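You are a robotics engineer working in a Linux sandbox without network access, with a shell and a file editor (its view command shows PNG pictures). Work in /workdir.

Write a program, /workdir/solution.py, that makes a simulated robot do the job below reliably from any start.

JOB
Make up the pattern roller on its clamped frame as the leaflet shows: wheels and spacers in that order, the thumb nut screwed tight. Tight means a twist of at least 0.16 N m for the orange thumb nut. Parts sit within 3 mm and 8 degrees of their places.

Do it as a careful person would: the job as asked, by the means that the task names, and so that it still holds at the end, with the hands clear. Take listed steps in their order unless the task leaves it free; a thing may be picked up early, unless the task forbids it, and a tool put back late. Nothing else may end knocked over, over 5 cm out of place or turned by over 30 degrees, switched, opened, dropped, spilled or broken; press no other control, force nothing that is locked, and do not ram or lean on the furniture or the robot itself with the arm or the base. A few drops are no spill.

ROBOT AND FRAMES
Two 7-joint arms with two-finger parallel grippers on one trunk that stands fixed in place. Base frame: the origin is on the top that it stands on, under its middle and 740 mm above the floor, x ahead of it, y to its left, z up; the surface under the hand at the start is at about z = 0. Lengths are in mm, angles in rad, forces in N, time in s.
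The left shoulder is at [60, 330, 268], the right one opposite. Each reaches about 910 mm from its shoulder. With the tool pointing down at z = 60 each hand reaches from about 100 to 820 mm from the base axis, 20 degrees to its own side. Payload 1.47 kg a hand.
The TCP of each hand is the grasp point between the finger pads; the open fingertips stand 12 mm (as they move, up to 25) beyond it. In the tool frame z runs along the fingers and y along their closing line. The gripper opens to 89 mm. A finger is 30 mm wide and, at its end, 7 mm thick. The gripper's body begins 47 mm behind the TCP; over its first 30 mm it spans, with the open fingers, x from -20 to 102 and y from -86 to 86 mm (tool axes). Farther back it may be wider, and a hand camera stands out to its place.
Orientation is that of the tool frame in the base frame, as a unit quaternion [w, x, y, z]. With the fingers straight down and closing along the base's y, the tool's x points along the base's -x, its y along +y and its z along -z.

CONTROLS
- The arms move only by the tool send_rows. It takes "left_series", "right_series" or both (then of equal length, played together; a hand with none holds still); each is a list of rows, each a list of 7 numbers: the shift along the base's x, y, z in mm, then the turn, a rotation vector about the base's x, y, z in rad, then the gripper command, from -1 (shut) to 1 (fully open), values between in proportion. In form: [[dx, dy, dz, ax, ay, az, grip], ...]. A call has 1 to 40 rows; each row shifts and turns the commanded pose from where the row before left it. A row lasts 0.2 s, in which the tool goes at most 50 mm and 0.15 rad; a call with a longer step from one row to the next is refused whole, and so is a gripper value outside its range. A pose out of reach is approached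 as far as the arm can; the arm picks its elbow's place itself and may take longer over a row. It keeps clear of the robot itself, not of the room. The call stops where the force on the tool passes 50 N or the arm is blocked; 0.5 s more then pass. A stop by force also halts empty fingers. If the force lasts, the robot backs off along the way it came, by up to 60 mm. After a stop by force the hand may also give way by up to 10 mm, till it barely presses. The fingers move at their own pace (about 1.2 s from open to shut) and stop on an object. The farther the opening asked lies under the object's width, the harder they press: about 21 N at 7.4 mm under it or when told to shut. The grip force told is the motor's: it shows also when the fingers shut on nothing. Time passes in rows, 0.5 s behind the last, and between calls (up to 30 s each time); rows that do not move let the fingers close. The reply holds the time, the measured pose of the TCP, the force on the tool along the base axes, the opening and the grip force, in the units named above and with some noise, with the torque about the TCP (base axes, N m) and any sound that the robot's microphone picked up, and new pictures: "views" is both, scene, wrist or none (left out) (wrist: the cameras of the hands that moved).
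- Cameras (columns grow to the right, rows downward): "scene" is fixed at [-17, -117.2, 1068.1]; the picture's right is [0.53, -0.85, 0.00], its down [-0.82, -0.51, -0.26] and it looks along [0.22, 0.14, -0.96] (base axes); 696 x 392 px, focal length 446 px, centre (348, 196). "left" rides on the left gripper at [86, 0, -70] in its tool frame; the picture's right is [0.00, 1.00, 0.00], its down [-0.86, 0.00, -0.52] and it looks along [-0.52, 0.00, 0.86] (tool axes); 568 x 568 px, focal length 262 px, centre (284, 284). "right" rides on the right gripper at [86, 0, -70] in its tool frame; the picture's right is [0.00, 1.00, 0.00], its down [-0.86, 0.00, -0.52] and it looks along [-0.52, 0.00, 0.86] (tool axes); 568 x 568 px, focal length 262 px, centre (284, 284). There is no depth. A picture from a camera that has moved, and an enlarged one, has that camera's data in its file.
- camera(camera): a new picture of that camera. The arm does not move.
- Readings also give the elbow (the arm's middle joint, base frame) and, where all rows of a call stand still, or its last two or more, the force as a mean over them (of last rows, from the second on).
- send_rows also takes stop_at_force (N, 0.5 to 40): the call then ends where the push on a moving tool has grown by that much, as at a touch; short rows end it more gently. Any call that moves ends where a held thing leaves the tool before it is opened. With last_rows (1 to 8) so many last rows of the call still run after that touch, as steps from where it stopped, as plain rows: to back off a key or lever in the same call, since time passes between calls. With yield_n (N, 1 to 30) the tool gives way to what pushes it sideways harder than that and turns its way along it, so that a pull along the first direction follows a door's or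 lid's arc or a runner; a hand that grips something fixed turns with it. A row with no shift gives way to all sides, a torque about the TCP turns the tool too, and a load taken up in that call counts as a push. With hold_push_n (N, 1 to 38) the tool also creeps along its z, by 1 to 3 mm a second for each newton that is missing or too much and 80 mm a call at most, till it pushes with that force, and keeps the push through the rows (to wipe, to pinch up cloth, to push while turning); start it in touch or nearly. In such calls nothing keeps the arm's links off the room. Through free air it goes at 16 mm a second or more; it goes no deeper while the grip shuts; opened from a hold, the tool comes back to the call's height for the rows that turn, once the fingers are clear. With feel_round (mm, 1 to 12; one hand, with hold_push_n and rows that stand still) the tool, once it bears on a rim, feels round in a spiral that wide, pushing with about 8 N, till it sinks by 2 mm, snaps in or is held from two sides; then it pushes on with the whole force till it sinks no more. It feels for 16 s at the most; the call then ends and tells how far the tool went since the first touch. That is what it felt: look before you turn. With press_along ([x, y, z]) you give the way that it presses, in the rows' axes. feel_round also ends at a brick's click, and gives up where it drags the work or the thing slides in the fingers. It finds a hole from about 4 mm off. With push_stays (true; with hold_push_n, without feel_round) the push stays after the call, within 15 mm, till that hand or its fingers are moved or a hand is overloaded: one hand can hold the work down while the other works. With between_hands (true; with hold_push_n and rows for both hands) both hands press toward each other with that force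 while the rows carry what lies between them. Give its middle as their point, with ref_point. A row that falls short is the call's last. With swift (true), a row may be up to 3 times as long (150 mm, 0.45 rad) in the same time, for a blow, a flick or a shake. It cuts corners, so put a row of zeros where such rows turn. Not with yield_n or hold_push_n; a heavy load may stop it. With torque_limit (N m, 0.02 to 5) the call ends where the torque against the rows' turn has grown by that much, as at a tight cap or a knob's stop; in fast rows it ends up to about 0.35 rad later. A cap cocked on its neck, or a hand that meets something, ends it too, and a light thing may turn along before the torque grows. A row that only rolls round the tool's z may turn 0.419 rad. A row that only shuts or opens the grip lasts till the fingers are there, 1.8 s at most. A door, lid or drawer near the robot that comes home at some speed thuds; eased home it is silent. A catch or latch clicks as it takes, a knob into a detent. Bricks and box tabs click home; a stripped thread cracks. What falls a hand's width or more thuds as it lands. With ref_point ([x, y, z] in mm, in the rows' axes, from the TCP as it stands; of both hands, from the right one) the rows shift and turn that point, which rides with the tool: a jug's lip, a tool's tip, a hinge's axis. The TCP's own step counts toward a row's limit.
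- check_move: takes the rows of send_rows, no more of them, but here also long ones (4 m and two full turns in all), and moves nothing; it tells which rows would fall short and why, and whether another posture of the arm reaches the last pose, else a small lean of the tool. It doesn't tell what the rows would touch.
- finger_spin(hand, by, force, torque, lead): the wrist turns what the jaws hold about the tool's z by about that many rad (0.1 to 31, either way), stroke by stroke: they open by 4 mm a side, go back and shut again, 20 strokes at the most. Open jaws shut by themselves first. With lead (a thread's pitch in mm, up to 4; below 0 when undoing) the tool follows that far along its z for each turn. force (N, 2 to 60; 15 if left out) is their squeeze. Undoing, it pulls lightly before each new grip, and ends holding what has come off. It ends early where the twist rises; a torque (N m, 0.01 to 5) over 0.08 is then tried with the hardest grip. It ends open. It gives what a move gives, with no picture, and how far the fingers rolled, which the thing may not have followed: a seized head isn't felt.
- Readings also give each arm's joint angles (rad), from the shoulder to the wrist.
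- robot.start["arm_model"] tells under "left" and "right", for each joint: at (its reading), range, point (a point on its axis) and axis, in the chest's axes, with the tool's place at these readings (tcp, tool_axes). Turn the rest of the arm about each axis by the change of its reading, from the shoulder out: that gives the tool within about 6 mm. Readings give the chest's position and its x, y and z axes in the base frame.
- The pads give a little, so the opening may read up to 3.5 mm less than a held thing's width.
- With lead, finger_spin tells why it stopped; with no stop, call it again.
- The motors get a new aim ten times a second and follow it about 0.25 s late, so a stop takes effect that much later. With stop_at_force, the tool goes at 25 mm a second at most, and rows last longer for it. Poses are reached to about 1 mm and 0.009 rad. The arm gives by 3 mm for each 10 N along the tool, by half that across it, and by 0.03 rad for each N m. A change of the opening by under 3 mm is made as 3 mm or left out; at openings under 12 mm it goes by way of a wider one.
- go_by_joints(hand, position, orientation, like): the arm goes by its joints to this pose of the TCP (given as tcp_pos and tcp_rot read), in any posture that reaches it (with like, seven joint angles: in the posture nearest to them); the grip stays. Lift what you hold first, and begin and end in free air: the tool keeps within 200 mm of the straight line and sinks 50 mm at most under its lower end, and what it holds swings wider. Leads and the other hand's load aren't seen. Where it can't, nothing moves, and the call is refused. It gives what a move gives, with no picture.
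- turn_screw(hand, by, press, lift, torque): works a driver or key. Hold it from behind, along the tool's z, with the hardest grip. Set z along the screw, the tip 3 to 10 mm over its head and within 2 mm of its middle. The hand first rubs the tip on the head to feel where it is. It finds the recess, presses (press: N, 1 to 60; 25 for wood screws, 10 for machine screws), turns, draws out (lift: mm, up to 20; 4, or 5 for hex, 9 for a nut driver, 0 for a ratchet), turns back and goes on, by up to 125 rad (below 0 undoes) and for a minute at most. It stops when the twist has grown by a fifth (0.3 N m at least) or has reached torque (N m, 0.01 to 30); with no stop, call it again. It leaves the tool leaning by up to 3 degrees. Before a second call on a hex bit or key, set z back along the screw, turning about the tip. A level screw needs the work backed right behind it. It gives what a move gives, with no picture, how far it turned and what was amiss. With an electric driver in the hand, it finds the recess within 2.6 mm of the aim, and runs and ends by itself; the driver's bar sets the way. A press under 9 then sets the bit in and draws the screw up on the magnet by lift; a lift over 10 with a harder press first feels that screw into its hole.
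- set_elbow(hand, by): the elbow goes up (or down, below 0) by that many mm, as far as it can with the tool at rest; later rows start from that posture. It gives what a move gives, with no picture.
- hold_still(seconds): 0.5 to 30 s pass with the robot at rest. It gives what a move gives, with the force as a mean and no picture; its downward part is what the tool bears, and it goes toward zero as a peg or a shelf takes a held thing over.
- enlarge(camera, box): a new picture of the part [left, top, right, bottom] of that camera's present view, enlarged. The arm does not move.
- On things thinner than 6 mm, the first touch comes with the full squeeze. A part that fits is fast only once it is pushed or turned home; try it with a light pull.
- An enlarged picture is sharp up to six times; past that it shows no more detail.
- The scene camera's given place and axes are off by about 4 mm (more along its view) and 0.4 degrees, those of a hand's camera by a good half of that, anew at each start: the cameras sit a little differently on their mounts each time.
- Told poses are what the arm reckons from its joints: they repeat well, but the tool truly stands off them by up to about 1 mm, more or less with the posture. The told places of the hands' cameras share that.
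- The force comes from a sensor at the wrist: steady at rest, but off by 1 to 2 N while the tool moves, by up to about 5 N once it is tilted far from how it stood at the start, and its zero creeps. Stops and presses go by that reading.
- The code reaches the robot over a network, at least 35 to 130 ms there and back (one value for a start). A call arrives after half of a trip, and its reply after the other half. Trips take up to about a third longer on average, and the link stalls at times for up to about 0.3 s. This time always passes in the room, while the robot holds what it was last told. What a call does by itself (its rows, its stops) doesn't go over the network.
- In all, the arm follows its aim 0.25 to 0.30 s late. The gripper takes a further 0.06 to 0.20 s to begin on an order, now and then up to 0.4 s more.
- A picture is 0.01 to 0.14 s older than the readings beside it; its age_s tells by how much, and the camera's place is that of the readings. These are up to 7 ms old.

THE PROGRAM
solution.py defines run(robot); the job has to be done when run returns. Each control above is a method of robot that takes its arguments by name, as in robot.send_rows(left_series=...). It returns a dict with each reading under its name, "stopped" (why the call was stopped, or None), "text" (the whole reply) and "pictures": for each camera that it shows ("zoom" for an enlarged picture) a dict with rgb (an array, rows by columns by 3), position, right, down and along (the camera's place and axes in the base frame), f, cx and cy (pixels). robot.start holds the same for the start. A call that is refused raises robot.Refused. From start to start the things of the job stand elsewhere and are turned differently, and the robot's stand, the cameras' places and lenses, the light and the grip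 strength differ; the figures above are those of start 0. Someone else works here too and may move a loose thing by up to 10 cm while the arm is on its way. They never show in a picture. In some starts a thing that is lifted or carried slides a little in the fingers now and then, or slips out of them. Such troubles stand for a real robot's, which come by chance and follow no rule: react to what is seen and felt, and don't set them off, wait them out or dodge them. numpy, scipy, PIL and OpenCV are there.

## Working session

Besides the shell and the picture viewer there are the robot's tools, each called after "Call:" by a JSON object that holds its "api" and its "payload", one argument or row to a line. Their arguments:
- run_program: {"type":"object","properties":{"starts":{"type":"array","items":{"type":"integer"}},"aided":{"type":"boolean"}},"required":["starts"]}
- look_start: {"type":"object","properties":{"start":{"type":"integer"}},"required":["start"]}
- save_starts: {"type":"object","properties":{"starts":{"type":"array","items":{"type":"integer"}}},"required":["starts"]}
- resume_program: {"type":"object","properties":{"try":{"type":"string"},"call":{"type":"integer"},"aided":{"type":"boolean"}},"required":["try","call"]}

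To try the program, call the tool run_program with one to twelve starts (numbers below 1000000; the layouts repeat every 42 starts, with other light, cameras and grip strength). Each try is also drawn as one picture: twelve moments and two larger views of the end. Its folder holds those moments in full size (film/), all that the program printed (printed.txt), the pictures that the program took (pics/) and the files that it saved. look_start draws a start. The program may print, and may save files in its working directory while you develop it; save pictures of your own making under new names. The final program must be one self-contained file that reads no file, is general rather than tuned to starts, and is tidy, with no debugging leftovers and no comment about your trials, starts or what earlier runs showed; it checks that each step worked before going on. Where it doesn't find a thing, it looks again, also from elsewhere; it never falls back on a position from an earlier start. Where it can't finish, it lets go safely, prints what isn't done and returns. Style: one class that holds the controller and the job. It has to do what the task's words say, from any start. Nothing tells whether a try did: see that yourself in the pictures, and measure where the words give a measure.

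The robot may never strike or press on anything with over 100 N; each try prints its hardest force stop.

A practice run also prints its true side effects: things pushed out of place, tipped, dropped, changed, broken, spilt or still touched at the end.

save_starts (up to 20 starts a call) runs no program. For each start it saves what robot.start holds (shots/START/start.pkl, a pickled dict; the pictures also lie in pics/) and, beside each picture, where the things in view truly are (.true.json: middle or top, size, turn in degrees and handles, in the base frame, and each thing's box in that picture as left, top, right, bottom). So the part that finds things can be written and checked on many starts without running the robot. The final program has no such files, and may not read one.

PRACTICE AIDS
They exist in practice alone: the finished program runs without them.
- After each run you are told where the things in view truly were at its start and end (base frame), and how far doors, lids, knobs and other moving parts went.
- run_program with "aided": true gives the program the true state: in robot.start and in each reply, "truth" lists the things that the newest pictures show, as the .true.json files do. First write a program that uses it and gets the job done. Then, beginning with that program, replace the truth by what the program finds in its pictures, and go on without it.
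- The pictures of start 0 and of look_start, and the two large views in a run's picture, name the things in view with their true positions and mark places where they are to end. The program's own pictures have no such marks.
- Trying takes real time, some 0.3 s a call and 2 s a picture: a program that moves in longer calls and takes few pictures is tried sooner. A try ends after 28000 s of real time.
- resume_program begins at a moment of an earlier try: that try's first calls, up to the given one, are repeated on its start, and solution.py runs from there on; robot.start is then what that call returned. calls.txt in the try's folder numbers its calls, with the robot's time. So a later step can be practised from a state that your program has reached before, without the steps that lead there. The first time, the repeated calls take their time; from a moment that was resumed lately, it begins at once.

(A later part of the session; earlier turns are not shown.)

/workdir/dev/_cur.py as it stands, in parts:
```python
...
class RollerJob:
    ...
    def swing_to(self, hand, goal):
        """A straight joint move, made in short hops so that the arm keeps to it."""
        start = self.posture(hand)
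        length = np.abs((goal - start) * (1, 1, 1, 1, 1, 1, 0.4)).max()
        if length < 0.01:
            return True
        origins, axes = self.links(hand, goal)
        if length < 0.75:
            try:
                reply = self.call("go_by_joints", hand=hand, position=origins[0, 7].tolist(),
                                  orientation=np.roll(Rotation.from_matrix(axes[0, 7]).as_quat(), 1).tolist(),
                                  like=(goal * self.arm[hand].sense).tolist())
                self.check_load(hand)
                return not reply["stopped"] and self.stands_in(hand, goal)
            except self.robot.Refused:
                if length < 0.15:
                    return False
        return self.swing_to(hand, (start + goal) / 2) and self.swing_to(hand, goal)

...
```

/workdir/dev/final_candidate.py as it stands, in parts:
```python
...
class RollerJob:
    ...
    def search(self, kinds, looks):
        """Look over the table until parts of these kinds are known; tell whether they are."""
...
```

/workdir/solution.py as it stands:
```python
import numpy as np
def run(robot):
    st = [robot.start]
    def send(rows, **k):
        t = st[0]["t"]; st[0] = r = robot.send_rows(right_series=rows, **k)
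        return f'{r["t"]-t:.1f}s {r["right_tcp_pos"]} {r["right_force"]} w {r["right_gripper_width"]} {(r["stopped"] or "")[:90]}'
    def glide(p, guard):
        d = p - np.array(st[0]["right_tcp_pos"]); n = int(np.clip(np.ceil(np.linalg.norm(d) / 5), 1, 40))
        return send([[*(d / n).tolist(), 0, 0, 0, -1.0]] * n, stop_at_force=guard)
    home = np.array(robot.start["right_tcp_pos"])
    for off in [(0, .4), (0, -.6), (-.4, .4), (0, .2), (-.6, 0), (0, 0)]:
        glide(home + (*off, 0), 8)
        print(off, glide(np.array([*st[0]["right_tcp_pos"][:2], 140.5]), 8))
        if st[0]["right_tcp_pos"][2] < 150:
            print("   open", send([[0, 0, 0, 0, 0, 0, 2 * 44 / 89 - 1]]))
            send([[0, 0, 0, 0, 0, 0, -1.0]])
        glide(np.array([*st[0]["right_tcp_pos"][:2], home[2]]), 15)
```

```bash
cd /workdir && cp dev/final_candidate.py solution.py && python3 - <<'E'
import glob,re,numpy as np
tot=0
for f in sorted(glob.glob('/workdir/runs/03[029]_*/log.txt')+glob.glob('/workdir/runs/02[78]_*/log.txt')):
    L=[re.sub(' +',' ',l.replace('array','').replace('np.float64','')) for l in open(f)];tot+=1
    notes=[]
    for i,l in enumerate(L):
        if l.startswith('## note_parts'):
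            notes.append((re.search(r"\('(\w+)'",l).group(1),[(k,float(x),float(y),int(e)) for k,x,y,e in re.findall(r'(\w+)\((-?\d+),(-?\d+)\)~(\d+)',l)]))
        if l.startswith('## plan_grasp') and 'spacer' in l and ' at ' in l:
            at=np.array(re.search(r' at \[([^\]]*)\]',l).group(1).split(),float)
            nxt=next((m for m in L[i+1:] if m.startswith(('## pick','## plan_grasp','## plan_relay'))),'')
            if nxt.startswith('## pick [] False'):
                hist=[(n,c[0],[ (x,y,e) for k,x,y,e in P if k=='spacer' and np.hypot(x-at[0],y-at[1])<25]) for n,(c,P) in enumerate(notes)]
                h=[];last=None
                for n,c,p in hist:
                    if p!=last and (p or last): h.append((n,c,p))
                    last=p
                print(f.split('/')[-2],at[:2].round(),re.search(r'cost [\d.]+',l).group(0),'n',len(notes),'spacers',sum(k=='spacer' for k,*_ in notes[-1][1]),h[-3:])
print(tot)
E
```

```text
027_start106 [671. 155.] cost 0.2 n 16 spacers 1 [(15, 's', [(671.0, 155.0, 19)])]
027_start119 [274.  -7.] cost 1.4 n 8 spacers 4 [(3, 's', [(274.0, -7.0, 26)])]
028_start213 [330. -48.] cost 4.3 n 14 spacers 5 [(7, 'r', [(330.0, -48.0, 16)])]
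028_start213 [338. -51.] cost 2.8 n 15 spacers 5 [(7, 'r', [(330.0, -48.0, 16)])]
028_start216 [ 386. -214.] cost 0.3 n 11 spacers 2 [(2, 'l', [(389.0, -211.0, 11)]), (6, 'r', [(388.0, -214.0, 9)]), (10, 'r', [(386.0, -214.0, 6)])]
028_start216 [ 387. -211.] cost 0.5 n 12 spacers 2 [(6, 'r', [(388.0, -214.0, 9)]), (10, 'r', [(386.0, -214.0, 6)]), (11, 'r', [(387.0, -212.0, 6)])]
028_start217 [274. 660.] cost 0.4 n 14 spacers 2 [(0, 's', [(273.0, 662.0, 15)]), (2, 'l', []), (3, 's', [(274.0, 660.0, 16)])]
028_start219 [504.  41.] cost 4.8 n 9 spacers 4 [(0, 's', [(505.0, 41.0, 23)]), (3, 's', [(504.0, 41.0, 22)])]
028_start219 [829. 242.] cost 0.7 n 14 spacers 2 [(10, 'l', [(829.0, 242.0, 15)])]
028_start220 [ 58. -26.] cost 4.9 n 13 spacers 4 [(11, 'l', [(58.0, -26.0, 16)])]
030_start1001 [225.  84.] cost 5.5 n 8 spacers 4 [(7, 'l', [(225.0, 84.0, 12)])]
030_start1001 [224.  84.] cost 2.9 n 9 spacers 4 [(7, 'l', [(225.0, 84.0, 12)])]
030_start1004 [532. 169.] cost 0.2 n 8 spacers 3 [(2, 'l', [(532.0, 168.0, 11)]), (6, 'r', [(538.0, 176.0, 9)]), (7, 'l', [(532.0, 169.0, 6)])]
030_start1004 [532. 171.] cost 0.2 n 9 spacers 3 [(6, 'r', [(538.0, 176.0, 9)]), (7, 'l', [(532.0, 169.0, 6)]), (8, 'l', [(532.0, 170.0, 5)])]
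030_start1011 [310. -72.] cost 5.1 n 12 spacers 2 [(10, 'r', [(310.0, -72.0, 12)])]
030_start1011 [301. -73.] cost 2.5 n 13 spacers 2 [(10, 'r', [(310.0, -72.0, 12)])]
032_start1023 [179. -87.] cost 4.5 n 11 spacers 3 [(10, 'l', [(179.0, -87.0, 13)])]
039_start1025 [306. 394.] cost 0.8 n 24 spacers 2 [(0, 's', [(317.0, 405.0, 25)]), (1, 'r', [(302.0, 395.0, 9)]), (12, 'r', [(306.0, 394.0, 6)])]
039_start1025 [305. 394.] cost 0.7 n 25 spacers 3 [(1, 'r', [(302.0, 395.0, 9)]), (12, 'r', [(306.0, 394.0, 6)]), (24, 'l', [(305.0, 394.0, 5)])]
039_start1026 [ -92. -116.] cost 0.7 n 15 spacers 1 [(12, 'r', [(-105.0, -105.0, 7)]), (13, 'r', [(-107.0, -106.0, 6)]), (14, 's', [(-92.0, -116.0, 13)])]
039_start1068 [ 63. -12.] cost 4.3 n 13 spacers 4 [(11, 'l', [(63.0, -12.0, 16)])]
44
```

```bash
cd /workdir && for s in 1026 1068 1110; do echo == $s; f=runs/039_start$s/log.txt; a=$(grep -n "checkpoint.*blue" $f | cut -d: -f1); tail -n +$a $f | awk '/## slip_on/{exit} {print}' | grep -E "plan_|route|go_by|## pick" | sed 's/array//g; s/np.float64//g; s/  */ /g; s/go_by_joints//; s/ F \[.*//' | cut -c1-170 | awk '/## pick/{p=1} p||/plan_/{print}'; done; cat runs/033_start1026/pics/183_right.json; ls runs/033_start1026/film
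```

```text
== 1026
## plan_grasp ['blue'] right cost 2.8 True at [ 25.97 -166.16 10. ] tilt 0.00 lean 0.00 head 1.05 open 78.0 q [-2.86 -1.12 -1.12 2.92 2.11 -1.22 -0.97] 0.8s
## pick [] True 2.5s
## route ['right'] None 9.5s
## route ['right'] None 11.1s
## route ['right'] 3 6.8s
162 286.7  r {} 0.09 -> [-195.5 -131.9 207.3]
163 288.1  r {} 0.04 -> [-284.7 -88.4 418.7]
164 289.4  r {} 0.0 -> [-306.7 -182.4 683.8]
165 291.6  r {} 0.04 -> [-183.3 -329.7 906.5]
166 292.9  r {} 0.03 -> [ 54.9 -396.4 1026.7]
167 295.4  r {} 0.02 -> [ 165.1 -597.3 927.2]
168 297.9  r {} 0.06 -> [ 411.8 -569.6 700.8]
169 299.5  r {} 0.01 -> [ 472.9 -326.7 430.1]
170 301.8  r {} 0.0 -> [ 273.6 -180.3 227. ]
== 1068
## plan_grasp ['blue'] right cost 2.6 True at [ 11.13 -169.71 10. ] tilt 0.00 lean 0.00 head 1.18 open 78.0 q [-2.76 -1.12 -1.12 2.92 2.1 -1.22 -1.01] 0.9s
## pick [] True 2.2s
## route ['right'] None 9.3s
## route ['right'] None 10.8s
## route ['right'] 5 2.0s
203 338.9  r {} 0.01 -> [-174.1 -177.1 118.5]
204 340.3  r {} 0.02 -> [-304.7 -349.5 188.6]
205 341.8  r {} 0.03 -> [-352. -313.9 378. ]
206 344.0  r {} 0.01 -> [-271.4 -304.2 595.4]
207 345.3  r {} 0.05 -> [ -59.9 -331.4 731. ]
208 346.8  r {} 0.1 -> [ 184.3 -388.4 700.4]
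209 349.2  r {} 0.03 -> [ 34.5 -460.1 789.8]
210 351.6  r {} 0.03 -> [-116.5 -559.5 797.9]
211 353.1  r {} 0.0 -> [ 64.6 -616.2 715.4]
212 354.6  r {} 0.05 -> [ 233.3 -653.4 596.2]
213 356.8  r {} 0.02 -> [ 389.8 -537.8 455.5]
214 358.1  r {} 0.01 -> [ 409.7 -333.5 321.8]
215 360.3  r {} 0.0 -> [ 274.7 -180.2 227.1]
== 1110
## plan_grasp ['blue'] left cost 1.7 True at [ 7.77 -165.37 10. ] tilt 0.00 lean 0.00 head -1.96 open 78.0 q [-1.68 0.28 0. 2.11 -0. 0.75 0.29] 0.8s
## pick [] True 3.1s
## route ['left'] 5 1.5s
161 227.5  l {} 0.08 -> [ 64.2 -134.7 128.8]
162 228.7  l {} 0.03 -> [ 95.8 -80.9 90.3]
163 229.9  l {} 0.04 -> [ 209.6 -119.4 111.4]
164 231.2  l {} 0.02 -> [276.8 -98.9 219.3]
165 232.3  l {} 0.04 -> [ 272.6 -178.6 227. ]
{"position": [68.3, -92.5, 160.8], "right": [0.8654, -0.5011, -0.0013], "down": [-0.4288, -0.7418, 0.5156], "along": [-0.2593, -0.4456, -0.8569], "f": 261.8, "cx": 284.0, "cy": 284.0, "age_s": 0.045}00_0s.png
01_73s.png
02_153s.png
03_379s.png
04_588s.png
05_768s.png
06_1012s.png
07_1172s.png
08_1352s.png
09_1467s.png
10_1584s.png
11_1739s.png
```

```bash
cd /workdir; md5sum solution.py dev/final_candidate.py; wc -l solution.py src/*; ls dev
```

```text
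83cea38197660f1d50f85c299c25de51  solution.py
83cea38197660f1d50f85c299c25de51  dev/final_candidate.py
  1599 solution.py
    95 src/00_head.py
    57 src/05_init.py
   239 src/10_model.py
   188 src/15_motion.py
   180 src/20_plans.py
   200 src/30_wide.py
   123 src/40_close.py
   159 src/50_survey.py
   352 src/60_job.py
  3192 total
_cur.py
a.txt
aid1.py
b.txt
base.py
col.py
drop.py
e1.py
e2.py
e3.py
e4.py
e5.py
e6.py
e7.py
ed.py
ev.sh
final_candidate.py
fix.pkl
fp.pkl
geo.py
hard0.pkl
hard100.pkl
inhand.py
kin.py
lg.sh
m1.py
mk.py
mont.py
near.py
nuts.pkl
off.py
ov1.py
ov2.py
ov3.py
ov4.py
ov5.py
probe1.py
probe2.py
probe3.py
probe4.py
probe5.py
sl.py
sm.py
src_before_recheck
src_before_rrt
src_before_upset
t1.py
t10.py
t11.py
t11.txt
t12.py
t13.py
t14.py
t15.py
t16.py
t17.py
t18.py
t19.py
t2.py
t20.py
t21.py
t22.py
t23.py
t24.py
t25.py
t26.py
t27.py
t28.py
t29.py
t3.py
t30.py
t31.py
t32.py
t4.py
t5.py
t6.py
t7.py
t8.py
t9.py
t_wide.py
tab.py
trace.py
zs.py
```

```bash
cd /workdir; sed -n 1,420p solution.py
```

```text
"""Make up the pattern roller: thread the wheels and spacers on the axle, screw the nut tight.

Lengths are in mm, angles in rad.  Poses are planned in joint space against a model of the
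robot and of what the cameras have found; the last stretch of every approach is a straight,
force-guarded move.
"""
from functools import partial
from types import SimpleNamespace as Record

import cv2
import numpy as np
from scipy.optimize import least_squares, minimize
from scipy.sparse.csgraph import dijkstra
from scipy.spatial.transform import Rotation

HANDS = ("left", "right")
UP = np.array([0.0, 0.0, 1.0])

# The kit.  Parts: outer radius and height.
WHEELS = ("green", "red", "blue", "yellow")
SIZE = {**{wheel: (26.0, 20.0) for wheel in WHEELS}, "spacer": (12.0, 12.0), "nut": (15.5, 16.0)}
BOARD_TOP, COLLAR_TOP, AXLE_TOP, AXLE_RADIUS = 12.0, 31.0, 162.0, 4.0
THREAD_LENGTH, PITCH = 12.8, 1.25
TIGHT = 0.16
NUT_OPENING = 46.0

# The edges of a part that show from above, as arcs (radius, depth of its eight lobes, height,
# first angle, last angle); the angle 0 faces the camera.
EDGES = {
    **{wheel: ((9.95, 0, 20, -3.14, 0), (9.95, 0, 20, 0, 3.14), (4.35, 0, 19.25, -3.14, 3.14),
               (23.6, 0, 20, 1.4, 4.9), (23.2, 0, 20, -1.1, 1.1), (23.55, 0, 0.5, -0.9, 0.9)) for wheel in WHEELS},
    "spacer": ((12, 0, 11.2, 1.7, 3.14), (12, 0, 11.2, 3.14, 4.6), (12, 0, 0.5, -1.3, 0), (12, 0, 0.5, 0, 1.3),
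               (11.3, 0, 12, -1.5, 1.5), (5.7, 0, 12, -3.14, 3.14)),
    "nut": ((14.8, 0.75, 14.7, 2.0, 4.3), (15.25, 0.75, 0.7, -1.2, 0), (15.25, 0.75, 0.7, 0, 1.2),
            (15.25, 0.75, 13.7, -1.2, 1.2), (13.4, 0.75, 16, -1.5, 1.5),
            (4.4, 0, 15.2, -3.14, 0), (4.4, 0, 15.2, 0, 3.14)),
    "overturned nut": ((14.8, 0.75, 15.3, 2.0, 4.3), (15.25, 0.75, 2.3, -1.2, 0), (15.25, 0.75, 2.3, 0, 1.2),
                       (15.25, 0.75, 15, -1.2, 1.2), (14.3, 0.75, 16, -1.5, 1.5),
                       (4.4, 0, 15.2, -3.14, 0), (4.4, 0, 15.2, 0, 3.14)),
}

# The clamped frame, in its own axes (origin under the axle, x towards the handle):
# middle, half sizes, whether it is an upright cylinder.
FRAME_SOLIDS = (
    ((68, 0, 6), (115, 37, 6), False),
    ((148, 0, 58), (12, 28, 59), False),
    ((135, 0, 93), (62, 14, 14), False),
    ((60, 0, 93), (20, 5, 5), False),
    ((44, 0, 55), (6, 5, 42), False),
    ((26, 0, 16), (16, 19, 9), False),
    ((0, 0, 16), (14, 0, 16), True),
    ((0, 0, 81), (4, 0, 81), True),
)

# The leaflet is an A3 sheet that leans back; places on it are (across, up) from the middle
# of its lower edge.  The four large wheel pictures are listed in the order of their steps.
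SHEET_WIDTH, SHEET_HEIGHT, SHEET_LEAN = 420.0, 297.0, 0.475
WHEEL_PICTURES = ((-55, 233), (143, 234), (-53, 147), (147, 147))

# The right arm's links as capsules (link, one end, other end, radius); the left arm is its
# mirror image.  Links 0 to 3 are measured from the shoulder, 4 from the elbow, 5 and 6 from
# the wrist, all with the arm stretched upwards.
ARM_CAPSULES = (
    (0, (0, 0, -250), (0, 0, -100), 46), (0, (-55, 0, -240), (-85, 0, -240), 22),
    (1, (0, 0, -60), (0, 0, 0), 48), (1, (0, 25, 0), (0, 25, 0), 46),
    (2, (0, 80, 0), (0, 75, 130), 45), (2, (0, 35, 140), (0, 0, 150), 47), (2, (0, 0, 190), (0, 0, 190), 47),
    (3, (0, 0, 230), (45, 20, 285), 48), (3, (52, -25, 293), (52, -25, 293), 46),
    (4, (0, -80, 0), (-77, -70, 85), 42), (4, (-77, -35, 85), (-77, 0, 90), 44), (4, (-77, 0, 130), (-77, 0, 170), 43),
    (5, (0, 0, -140), (0, 0, -110), 42), (5, (0, -30, -90), (0, -52, -60), 33), (5, (0, -50, -30), (0, -48, 0), 35),
    (6, (0, -5, 0), (0, 25, 0), 42), (6, (-38, 10, 5), (-38, 10, 5), 42), (6, (-76, 0, -5), (-76, 0, 55), 38),
)
# The hand without its fingers, as spheres (x, y, z, radius) in the tool's axes.
HAND_SPHERES = (
    *((x, y, -57, 10) for x in (-15, 15) for y in (-42, -21, 0, 21, 42)),
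    *((0, y, -78, 28) for y in (-26, 0, 26)), (0, -20, -104, 33), (0, 20, -104, 33),
    (0, -10, -132, 38), (0, 10, -132, 38), (0, 0, -165, 39), (0, -42, -164, 11), (0, 42, -164, 11),
    (-42, 0, -99, 25), (91, 0, -81, 21), (68, 0, -101, 7), (52, 0, -111, 7),
)
PALM, FULL_OPENING, FINGER_HALF_WIDTH = 47.0, 89.0, 15.0
TILTS = (-0.55, 1.1)  # within which the hand can work at the table
LENS = np.array([86.0, 0.0, -70.0])
PARKED = np.array([0.0, -0.2, 0.0, 0.95, 0.0, 2.3, 0.0])
ROLL = np.eye(7)[6]
LEVERS = np.array([750.0, 750.0, 450.0, 550.0, 250.0, 260.0, 110.0])  # how far each joint moves the hand
RELAY_COST = 2.8  # of setting a part down and taking it again, on the scale of the postures' costs

# The trunk between the arms: middle, half sizes, upright cylinder or not, lean about y.
TRUNK_SOLIDS = (
    ((0, 0, 23), (49, 0, 23), True, 0.0),
    ((0, 0, 65), (42, 0, 22), True, 0.0),
    ((5, 0, 97), (66, 27, 11), False, 0.0),
    ((-77, 0, 105), (34, 0, 19), True, 0.0),
    ((-95, 0, 480), (16, 16, 400), False, -0.24),
    ((-150, 0, 900), (130, 110, 130), False, 0.0),
)


class RollerJob:
    """Controls the robot and does the job."""

    def __init__(self, robot):
        self.robot = robot
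        self.state = robot.start
        self.arm = {hand: self.build_arm(hand) for hand in HANDS}
        self.grip = {hand: 1.0 for hand in HANDS}
        self.load = {hand: None for hand in HANDS}
        self.mount = {camera: np.zeros(6) for camera in robot.start["pictures"]}
        self.lens = {hand: self.lens_of(hand) for hand in HANDS}
        self.table_colour = {}
        self.views = []
        self.frame = self.leaflet = self.table = None
        self.parts = []
        self.sequence = []
        self.stack = []
        self.stations = {}
        self.failures = []
        self.misses = []
        self.fallen = set()
        self.trail = {hand: [] for hand in HANDS}
        self.spots = self.lattice(np.arange(-200, 1000, 20.0), np.arange(-900, 900, 20.0)).reshape(-1, 3)
        self.unseen = np.ones(len(self.spots))
        self.rest = {hand: PARKED for hand in HANDS}
        self.random = np.random.default_rng(0)

    # ------------------------------------------------------------------ readings

    def call(self, control, **arguments):
        """Use a control and keep its readings."""
        reply = getattr(self.robot, control)(**arguments)
        if "left_tcp_pos" in reply:
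            self.state = reply
        return reply

    def position(self, hand):
        return np.array(self.state[hand + "_tcp_pos"], float)

    def axes(self, hand):
        return Rotation.from_quat(np.roll(self.state[hand + "_tcp_rot"], -1)).as_matrix()

    def posture(self, hand):
        return np.array(self.state[hand + "_joint angles"]) * self.arm[hand].sense

    def opening(self, hand):
        return self.state[hand + "_gripper_width"]

    @staticmethod
    def partner(hand):
        return HANDS[1 - HANDS.index(hand)]

    def stack_top(self):
        return COLLAR_TOP + sum(SIZE[kind][1] for kind in self.stack)

    # ------------------------------------------------------------------ geometry

    @staticmethod
    def turned(axis, angles):
        """Rotation matrices about the x (0), y (1) or z axis (2)."""
        angles = np.asarray(angles, float)
        i, j = (axis + 1) % 3, (axis + 2) % 3
        turns = np.zeros(angles.shape + (3, 3))
        turns[..., axis, axis] = 1
        turns[..., i, i] = turns[..., j, j] = np.cos(angles)
        turns[..., j, i], turns[..., i, j] = np.sin(angles), -np.sin(angles)
        return turns

    @staticmethod
    def wrapped(angles):
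        return (angles + np.pi) % (2 * np.pi) - np.pi

    @staticmethod
    def placed(pose, points):
        """Points given in the axes of a thing that stands at pose (x, y, yaw)."""
        return np.asarray(points, float) @ Rotation.from_rotvec(pose[2] * UP).as_matrix().T + [*pose[:2], 0]

    @staticmethod
    def apart(points, place):
        """How far points are from a place, seen from above."""
        return np.linalg.norm(points[..., :2] - place[:2], axis=-1)

    @staticmethod
    def lattice(xs, ys, height=0.0):
        """A level grid of points."""
        return np.stack(np.broadcast_arrays(xs[:, None], ys, height), -1)

    @staticmethod
    def ring(count):
        """Evenly spread unit vectors in the level plane."""
        angles = np.arange(count) * 2 * np.pi / count
        return np.stack([np.cos(angles), np.sin(angles), 0 * angles], -1)

    # ------------------------------------------------------------------ the robot's model

    def build_arm(self, hand):
        """Link lengths, joint senses and limits from the robot's own description."""
        model = self.robot.start["arm_model"][hand]
        turn, shift, points, axes = Rotation.identity(), np.zeros(3), [], []
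        for point, axis, reading in zip(model["point"], model["axis"], model["at"]):
            points.append(turn.apply(point) + shift)
            axes.append(turn.apply(axis))
            turn = turn * Rotation.from_rotvec(-reading * np.array(axis))
            shift = points[-1] - turn.apply(point)
        sense = np.sign(np.sum(axes, 1))
        spheres = [(link, *(np.array(a) + share * np.subtract(b, a)) * (1, sense[0], 1), radius)
                   for link, a, b, radius in ARM_CAPSULES
                   for share in np.linspace(0, 1, 1 + int(np.ceil(np.linalg.norm(np.subtract(b, a)) / radius)))]
        return Record(shoulder=points[0] + self.robot.start["chest position"], upper=points[3] - points[0],
                      fore=points[4] - points[3], wrist=points[6] - points[4], sense=sense,
                      tool=np.linalg.norm(turn.apply(model["tcp"]) + shift - points[6]),
                      limits=np.sort(np.array(model["range"]) * sense[:, None], 1), spheres=np.array(spheres))

    def pointing(self, heading, tilt=0.0):
        """Tool axes: fingers down, camera side towards heading and raised by tilt."""
        return self.turned(2, heading) @ self.turned(1, -np.asarray(tilt)) @ np.diag([1.0, -1.0, -1.0])

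    def links(self, hand, postures):
        """Origins and axes of the links 0 to 6 and of the tool, for rows of joint angles."""
        arm, postures = self.arm[hand], np.atleast_2d(postures)
        axes = [np.broadcast_to(np.eye(3), (len(postures), 3, 3))]
        for joint in range(7):
            axes.append(axes[-1] @ self.turned(2 - joint % 2, postures[:, joint]))
        axes[7] = axes[7] * (-1, -1, 1)
        shoulder = np.broadcast_to(arm.shoulder, (len(postures), 3))
        elbow = shoulder + axes[3] @ arm.upper
        wrist = elbow + axes[4] @ arm.fore
        tcp = wrist + axes[6] @ arm.wrist + arm.tool * axes[7][:, :, 2]
        return np.stack([shoulder] * 4 + [elbow, wrist, wrist, tcp], 1), np.stack(axes, 1)

    def solve(self, hand, position, axes, swing=0.0, branch=1):
        """Joint angles for tool poses, NaN where there are none.

        swing turns the wrist about the tool away from the arm's plane; branch (1 or -1) is
        the side on which the elbow stands.  All arguments may be arrays of equal length.
        """
        arm = self.arm[hand]
        flange = axes * (-1, -1, 1)
        outward = np.einsum("...ji,...j->...i", flange, (position - arm.shoulder) * (1, 1, 0))
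        roll = self.wrapped(np.pi - np.arctan2(outward[..., 1], outward[..., 0]) + swing)
        sixth = flange @ self.turned(2, -roll)
        span = position - arm.tool * axes[..., 2] - sixth @ arm.wrist - arm.shoulder
        upper, fore = np.linalg.norm(arm.upper), np.linalg.norm(arm.fore)
        with np.errstate(invalid="ignore"):
            elbow = np.arccos((np.sum(span ** 2, -1) - upper ** 2 - fore ** 2) / (2 * upper * fore))
            elbow += np.arctan2(arm.upper[0], arm.upper[2]) - np.arctan2(arm.fore[0], arm.fore[2])
            inner = self.turned(1, -elbow) @ arm.upper + arm.fore
            local = np.einsum("...ji,...j->...i", sixth, span)
            pitch = self.wrapped(np.arctan2(-local[..., 0], local[..., 2]) - branch * np.arccos(
                inner[..., 2] / np.hypot(local[..., 0], local[..., 2])))
        fifth = sixth @ self.turned(1, -pitch)
        local = np.einsum("...ji,...j->...i", fifth, span) * np.sign(inner[..., :1])
        twist = np.arctan2(-local[..., 1], local[..., 0])
        third = fifth @ self.turned(2, -twist) @ self.turned(1, -elbow)
        side = np.where(third[..., 2, 0] > 0, -1.0, 1.0)
        postures = np.stack(np.broadcast_arrays(
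            np.arctan2(side * third[..., 1, 2], side * third[..., 0, 2]),
            side * np.arccos(np.clip(third[..., 2, 2], -1, 1)),
            np.arctan2(side * third[..., 2, 1], -side * third[..., 2, 0]), elbow, twist, pitch, roll), -1)
        within = np.all((postures > arm.limits[:, 0] + 0.08) & (postures < arm.limits[:, 1] - 0.08), -1)
        return np.where(within[..., None], postures, np.nan)

    @staticmethod
    def finger_reach(opening):
        """How far the fingertips stand beyond the TCP; the linkage draws them in as they open."""
        return np.sqrt(55.0 ** 2 - (opening / 2 - 9.0) ** 2) - 29.9

    def hand_spheres(self, opening, load=None):
        """The hand, its fingers and what they hold as spheres (x, y, z, radius) in the tool's axes."""
        tip, inner = self.finger_reach(opening), opening / 2
        knuckle = np.array([0, 44 + 0.39 * opening, tip - 68 - 0.1 * opening, 10])
        hinge = np.array([0, inner + 9, tip - 44, 12])
        finger = [*((x, inner + 3.5, tip - 3.5, 3.7) for x in (-11.5, -4, 4, 11.5)),
                  *((x, inner + 6.5, tip - depth, 7.5) for x in (-8, 8) for depth in (15, 29)),
                  hinge, (hinge + knuckle) / 2, knuckle]
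        held = [] if load is None else [(*load.middle, SIZE[load.kind][0] + 2)]
        return np.vstack([HAND_SPHERES, finger, np.array(finger) * (1, -1, 1, 1), *held])

    def body(self, hand, postures, opening, load=None):
        """The arm as spheres: middles for each posture, radii and the links they belong to."""
        spheres = np.vstack([self.arm[hand].spheres, np.insert(self.hand_spheres(opening, load), 0, 7, 1)])
        link = spheres[:, 0].astype(int)
        origins, axes = self.links(hand, postures)
        return origins[:, link] + np.einsum("nmij,mj->nmi", axes[:, link], spheres[:, 1:4]), spheres[:, 4], link

    def robot_spheres(self, hands=HANDS):
        """Middles and radii of the spheres of these arms as they stand."""
        bodies = [self.body(hand, self.posture(hand), self.opening(hand), self.load[hand]) for hand in hands]
        return np.vstack([middles[0] for middles, _, _ in bodies]), np.hstack([radii for _, radii, _ in bodies])

    # ------------------------------------------------------------------ the room's model

    def fixtures(self):
        """Trunk, frame, stack and leaflet as solids (middle, axes, half sizes, round, berth)."""
        solids = [(middle, self.turned(1, lean), half, is_round, 3.0) for middle, half, is_round, lean in TRUNK_SOLIDS]
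        if self.frame is not None:
            solids += [(self.placed(self.frame, middle), self.turned(2, self.frame[2]), half, is_round, 2.0)
                       for middle, half, is_round in FRAME_SOLIDS]
            if self.stack:
                half = (self.stack_top() - COLLAR_TOP) / 2
                solids.append(((*self.frame[:2], COLLAR_TOP + half), np.eye(3), (SIZE["red"][0], 0, half), True, 1.0))
        if self.leaflet is not None:
            turn = self.turned(2, self.leaflet[2])
            leaning = turn @ self.turned(0, -SHEET_LEAN)
            solids += [(self.placed(self.leaflet, self.on_sheet((0, SHEET_HEIGHT / 2))) + 20 * leaning[:, 1], leaning,
                        (SHEET_WIDTH / 2, 23, SHEET_HEIGHT / 2), False, 10.0),
                       (self.placed(self.leaflet, (0, 135, 70)), turn, (SHEET_WIDTH / 2 - 10, 58, 70), False, 8.0)]
        return solids

    def pedestals(self):
        """The arms' fixed lower ends, as solids."""
        return [(self.arm[hand].shoulder / (1, 1, 2), np.eye(3), (72, 0, 180), True, 0.0) for hand in HANDS]

    def obstacles(self, ignore=None):
        """The fixtures and the parts that lie about, as solids."""
        return self.fixtures() + [
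            (part.middle, np.eye(3), (SIZE[part.kind][0], 0, self.rise(part.kind, part.up[2])), True, 2.0)
            for part in self.parts if part is not ignore]

    @staticmethod
    def rise(kind, upright):
        """How far a part's middle is above its lowest point; upright is the cosine of its lean."""
        radius, height = SIZE[kind]
        return radius * np.sqrt(np.maximum(1 - upright ** 2, 0)) + height / 2 * np.abs(upright)

    @staticmethod
    def distances(points, solids):
        """For each point the least distance to any solid, less that solid's berth."""
        least = np.full(points.shape[:-1], np.inf)
        for middle, axes, half, is_round, berth in solids:
            local = np.abs((points - middle) @ axes)
            if is_round:
                local[..., 0], local[..., 1] = np.hypot(local[..., 0], local[..., 1]), -1e3
            local -= half
            outside = np.sqrt(np.sum(np.maximum(local, 0) ** 2, -1))
            least = np.minimum(least, outside + np.minimum(local.max(-1), 0) - berth)
        return least

    def hand_room(self, paths, axes, opening, solids):
        """The free room round the bare hand at the points of paths, each with its own tool axes."""
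        spheres = self.hand_spheres(opening)
        middles = paths[..., None, :] + (spheres[:, :3] @ axes.swapaxes(-1, -2))[..., None, :, :]
        return (self.distances(middles, solids) - spheres[:, 3]).min(-1)

    def clearance(self, hand, postures, opening, solids, load=None, at_work=False, other=None):
        """For each posture the free room round the arm, below zero where it comes too near.

        at_work lets the hand come down to the table; other is the posture of the other arm,
        if not its present one.
        """
        middles, radii, link = self.body(hand, postures, opening, load)
        moving = link > 1
        points, sizes = middles[:, moving], radii[moving] + np.where(link[moving] < 7, 6.0, 0.0)
        gaps = np.minimum(self.distances(points, solids), points[..., 2] + at_work * 100 * (radii[moving] < 8))
        if self.table is not None:
            local = (points @ self.turned(2, self.table.yaw))[..., :2]
            walls = np.minimum(local - self.table.low + 250, self.table.high + (250, 0) - local)
            gaps = np.minimum(gaps, walls.min(-1))
        least = (gaps - sizes).min(1)
        partner = self.partner(hand)
        other = self.posture(partner) if other is None else other
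        others, other_radii, other_link = self.body(partner, other, FULL_OPENING)
        other_radii = other_radii + np.where(other_link == 0, 30.0, 15.0)
        least = np.minimum(least, self.gaps(points, radii[moving], others, other_radii).min((1, 2)))
        near, far = link < 6, link > 3
        apart = (link[far][None, :] - link[near][:, None] > 2) | ((link[far] == 7) & (link[near] == 5)[:, None])
        padded = radii + 14 * (link < 4) + 16 * (link == 0)
        own = self.gaps(middles[:, near], padded[near], middles[:, far], radii[far])
        return np.minimum(least, np.where(apart, own, np.inf).min((1, 2)))

    @staticmethod
    def gaps(middles, radii, other_middles, other_radii):
        """The gaps between the spheres of two sets, posture by posture."""
        squares = (np.sum(middles ** 2, -1)[:, :, None] + np.sum(other_middles ** 2, -1)[:, None, :]
                   - 2 * middles @ other_middles.transpose(0, 2, 1))
        return np.sqrt(np.maximum(squares, 0)) - radii[:, None] - other_radii

    def in_sight(self, view, points, solids, border=8):
        """Which points lie inside a picture with neither a solid nor the robot before them."""
        points = np.atleast_2d(points)
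        seen = np.all(np.abs(self.project(view, points) - view.half) < view.half - border, -1)
        rays = points - view.position
        for middle, axes, half, is_round, _ in solids:
            half = np.array((half[0], half[0], half[2]) if is_round else half)
            origin, ways = (view.position - middle) @ axes, rays @ axes + 1e-9
            one, two = (-half - origin) / ways, (half - origin) / ways
            enter, leave = np.minimum(one, two).max(-1), np.maximum(one, two).min(-1)
            seen &= (enter > leave) | (enter > 1) | (leave < 0)
        middles, radii = view.robot[0] - view.position, view.robot[1]
        lengths = np.linalg.norm(rays, axis=-1, keepdims=True)
        along = rays / lengths @ middles.T
        squares = np.sum(middles ** 2, -1)
        blocked = (squares - along ** 2 < radii ** 2) & (along > 0) & (along < lengths) & (squares > radii ** 2)
        return seen & ~blocked.any(-1)

    # ------------------------------------------------------------------ moving

    def rows(self, hand, rows, **options):
        """Send rows of shifts and turns with the present grip; tell why they stopped, if they did."""
        series = [[*map(float, row), self.grip[hand]] for row in rows]
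        reply = self.call("send_rows", **{hand + "_series": series}, **options)
        self.check_load(hand)
        return reply["stopped"]

    def glide(self, hand, position, axes=None, guard=8.0):
        """Go straight to a pose; tell whether the tool got there without meeting anything."""
        shift = position - self.position(hand)
        turn = np.zeros(3) if axes is None else Rotation.from_matrix(axes @ self.axes(hand).T).as_rotvec()
        count = int(np.clip(np.ceil(max(np.linalg.norm(shift) / 5, np.linalg.norm(turn) / 0.1)), 1, 40))
        stopped = self.rows(hand, [np.hstack([shift, turn]) / count] * count, stop_at_force=guard)
        turned = axes is None or Rotation.from_matrix(axes @ self.axes(hand).T).magnitude() < 0.05
        return turned and np.linalg.norm(position - self.position(hand)) < (1.0 if stopped else 3.0)

    def set_opening(self, hand, opening):
        self.grip[hand] = float(np.clip(2 * opening / FULL_OPENING - 1, -1, 1))
        self.rows(hand, np.zeros((1, 6)))

    def check_load(self, hand):
        """Notice a part that has left the fingers."""
        load = self.load[hand]
        if load is not None and self.opening(hand) < 2 * SIZE[load.kind][0] - 9:
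            self.load[hand] = None
            self.suspect(self.position(hand))
```

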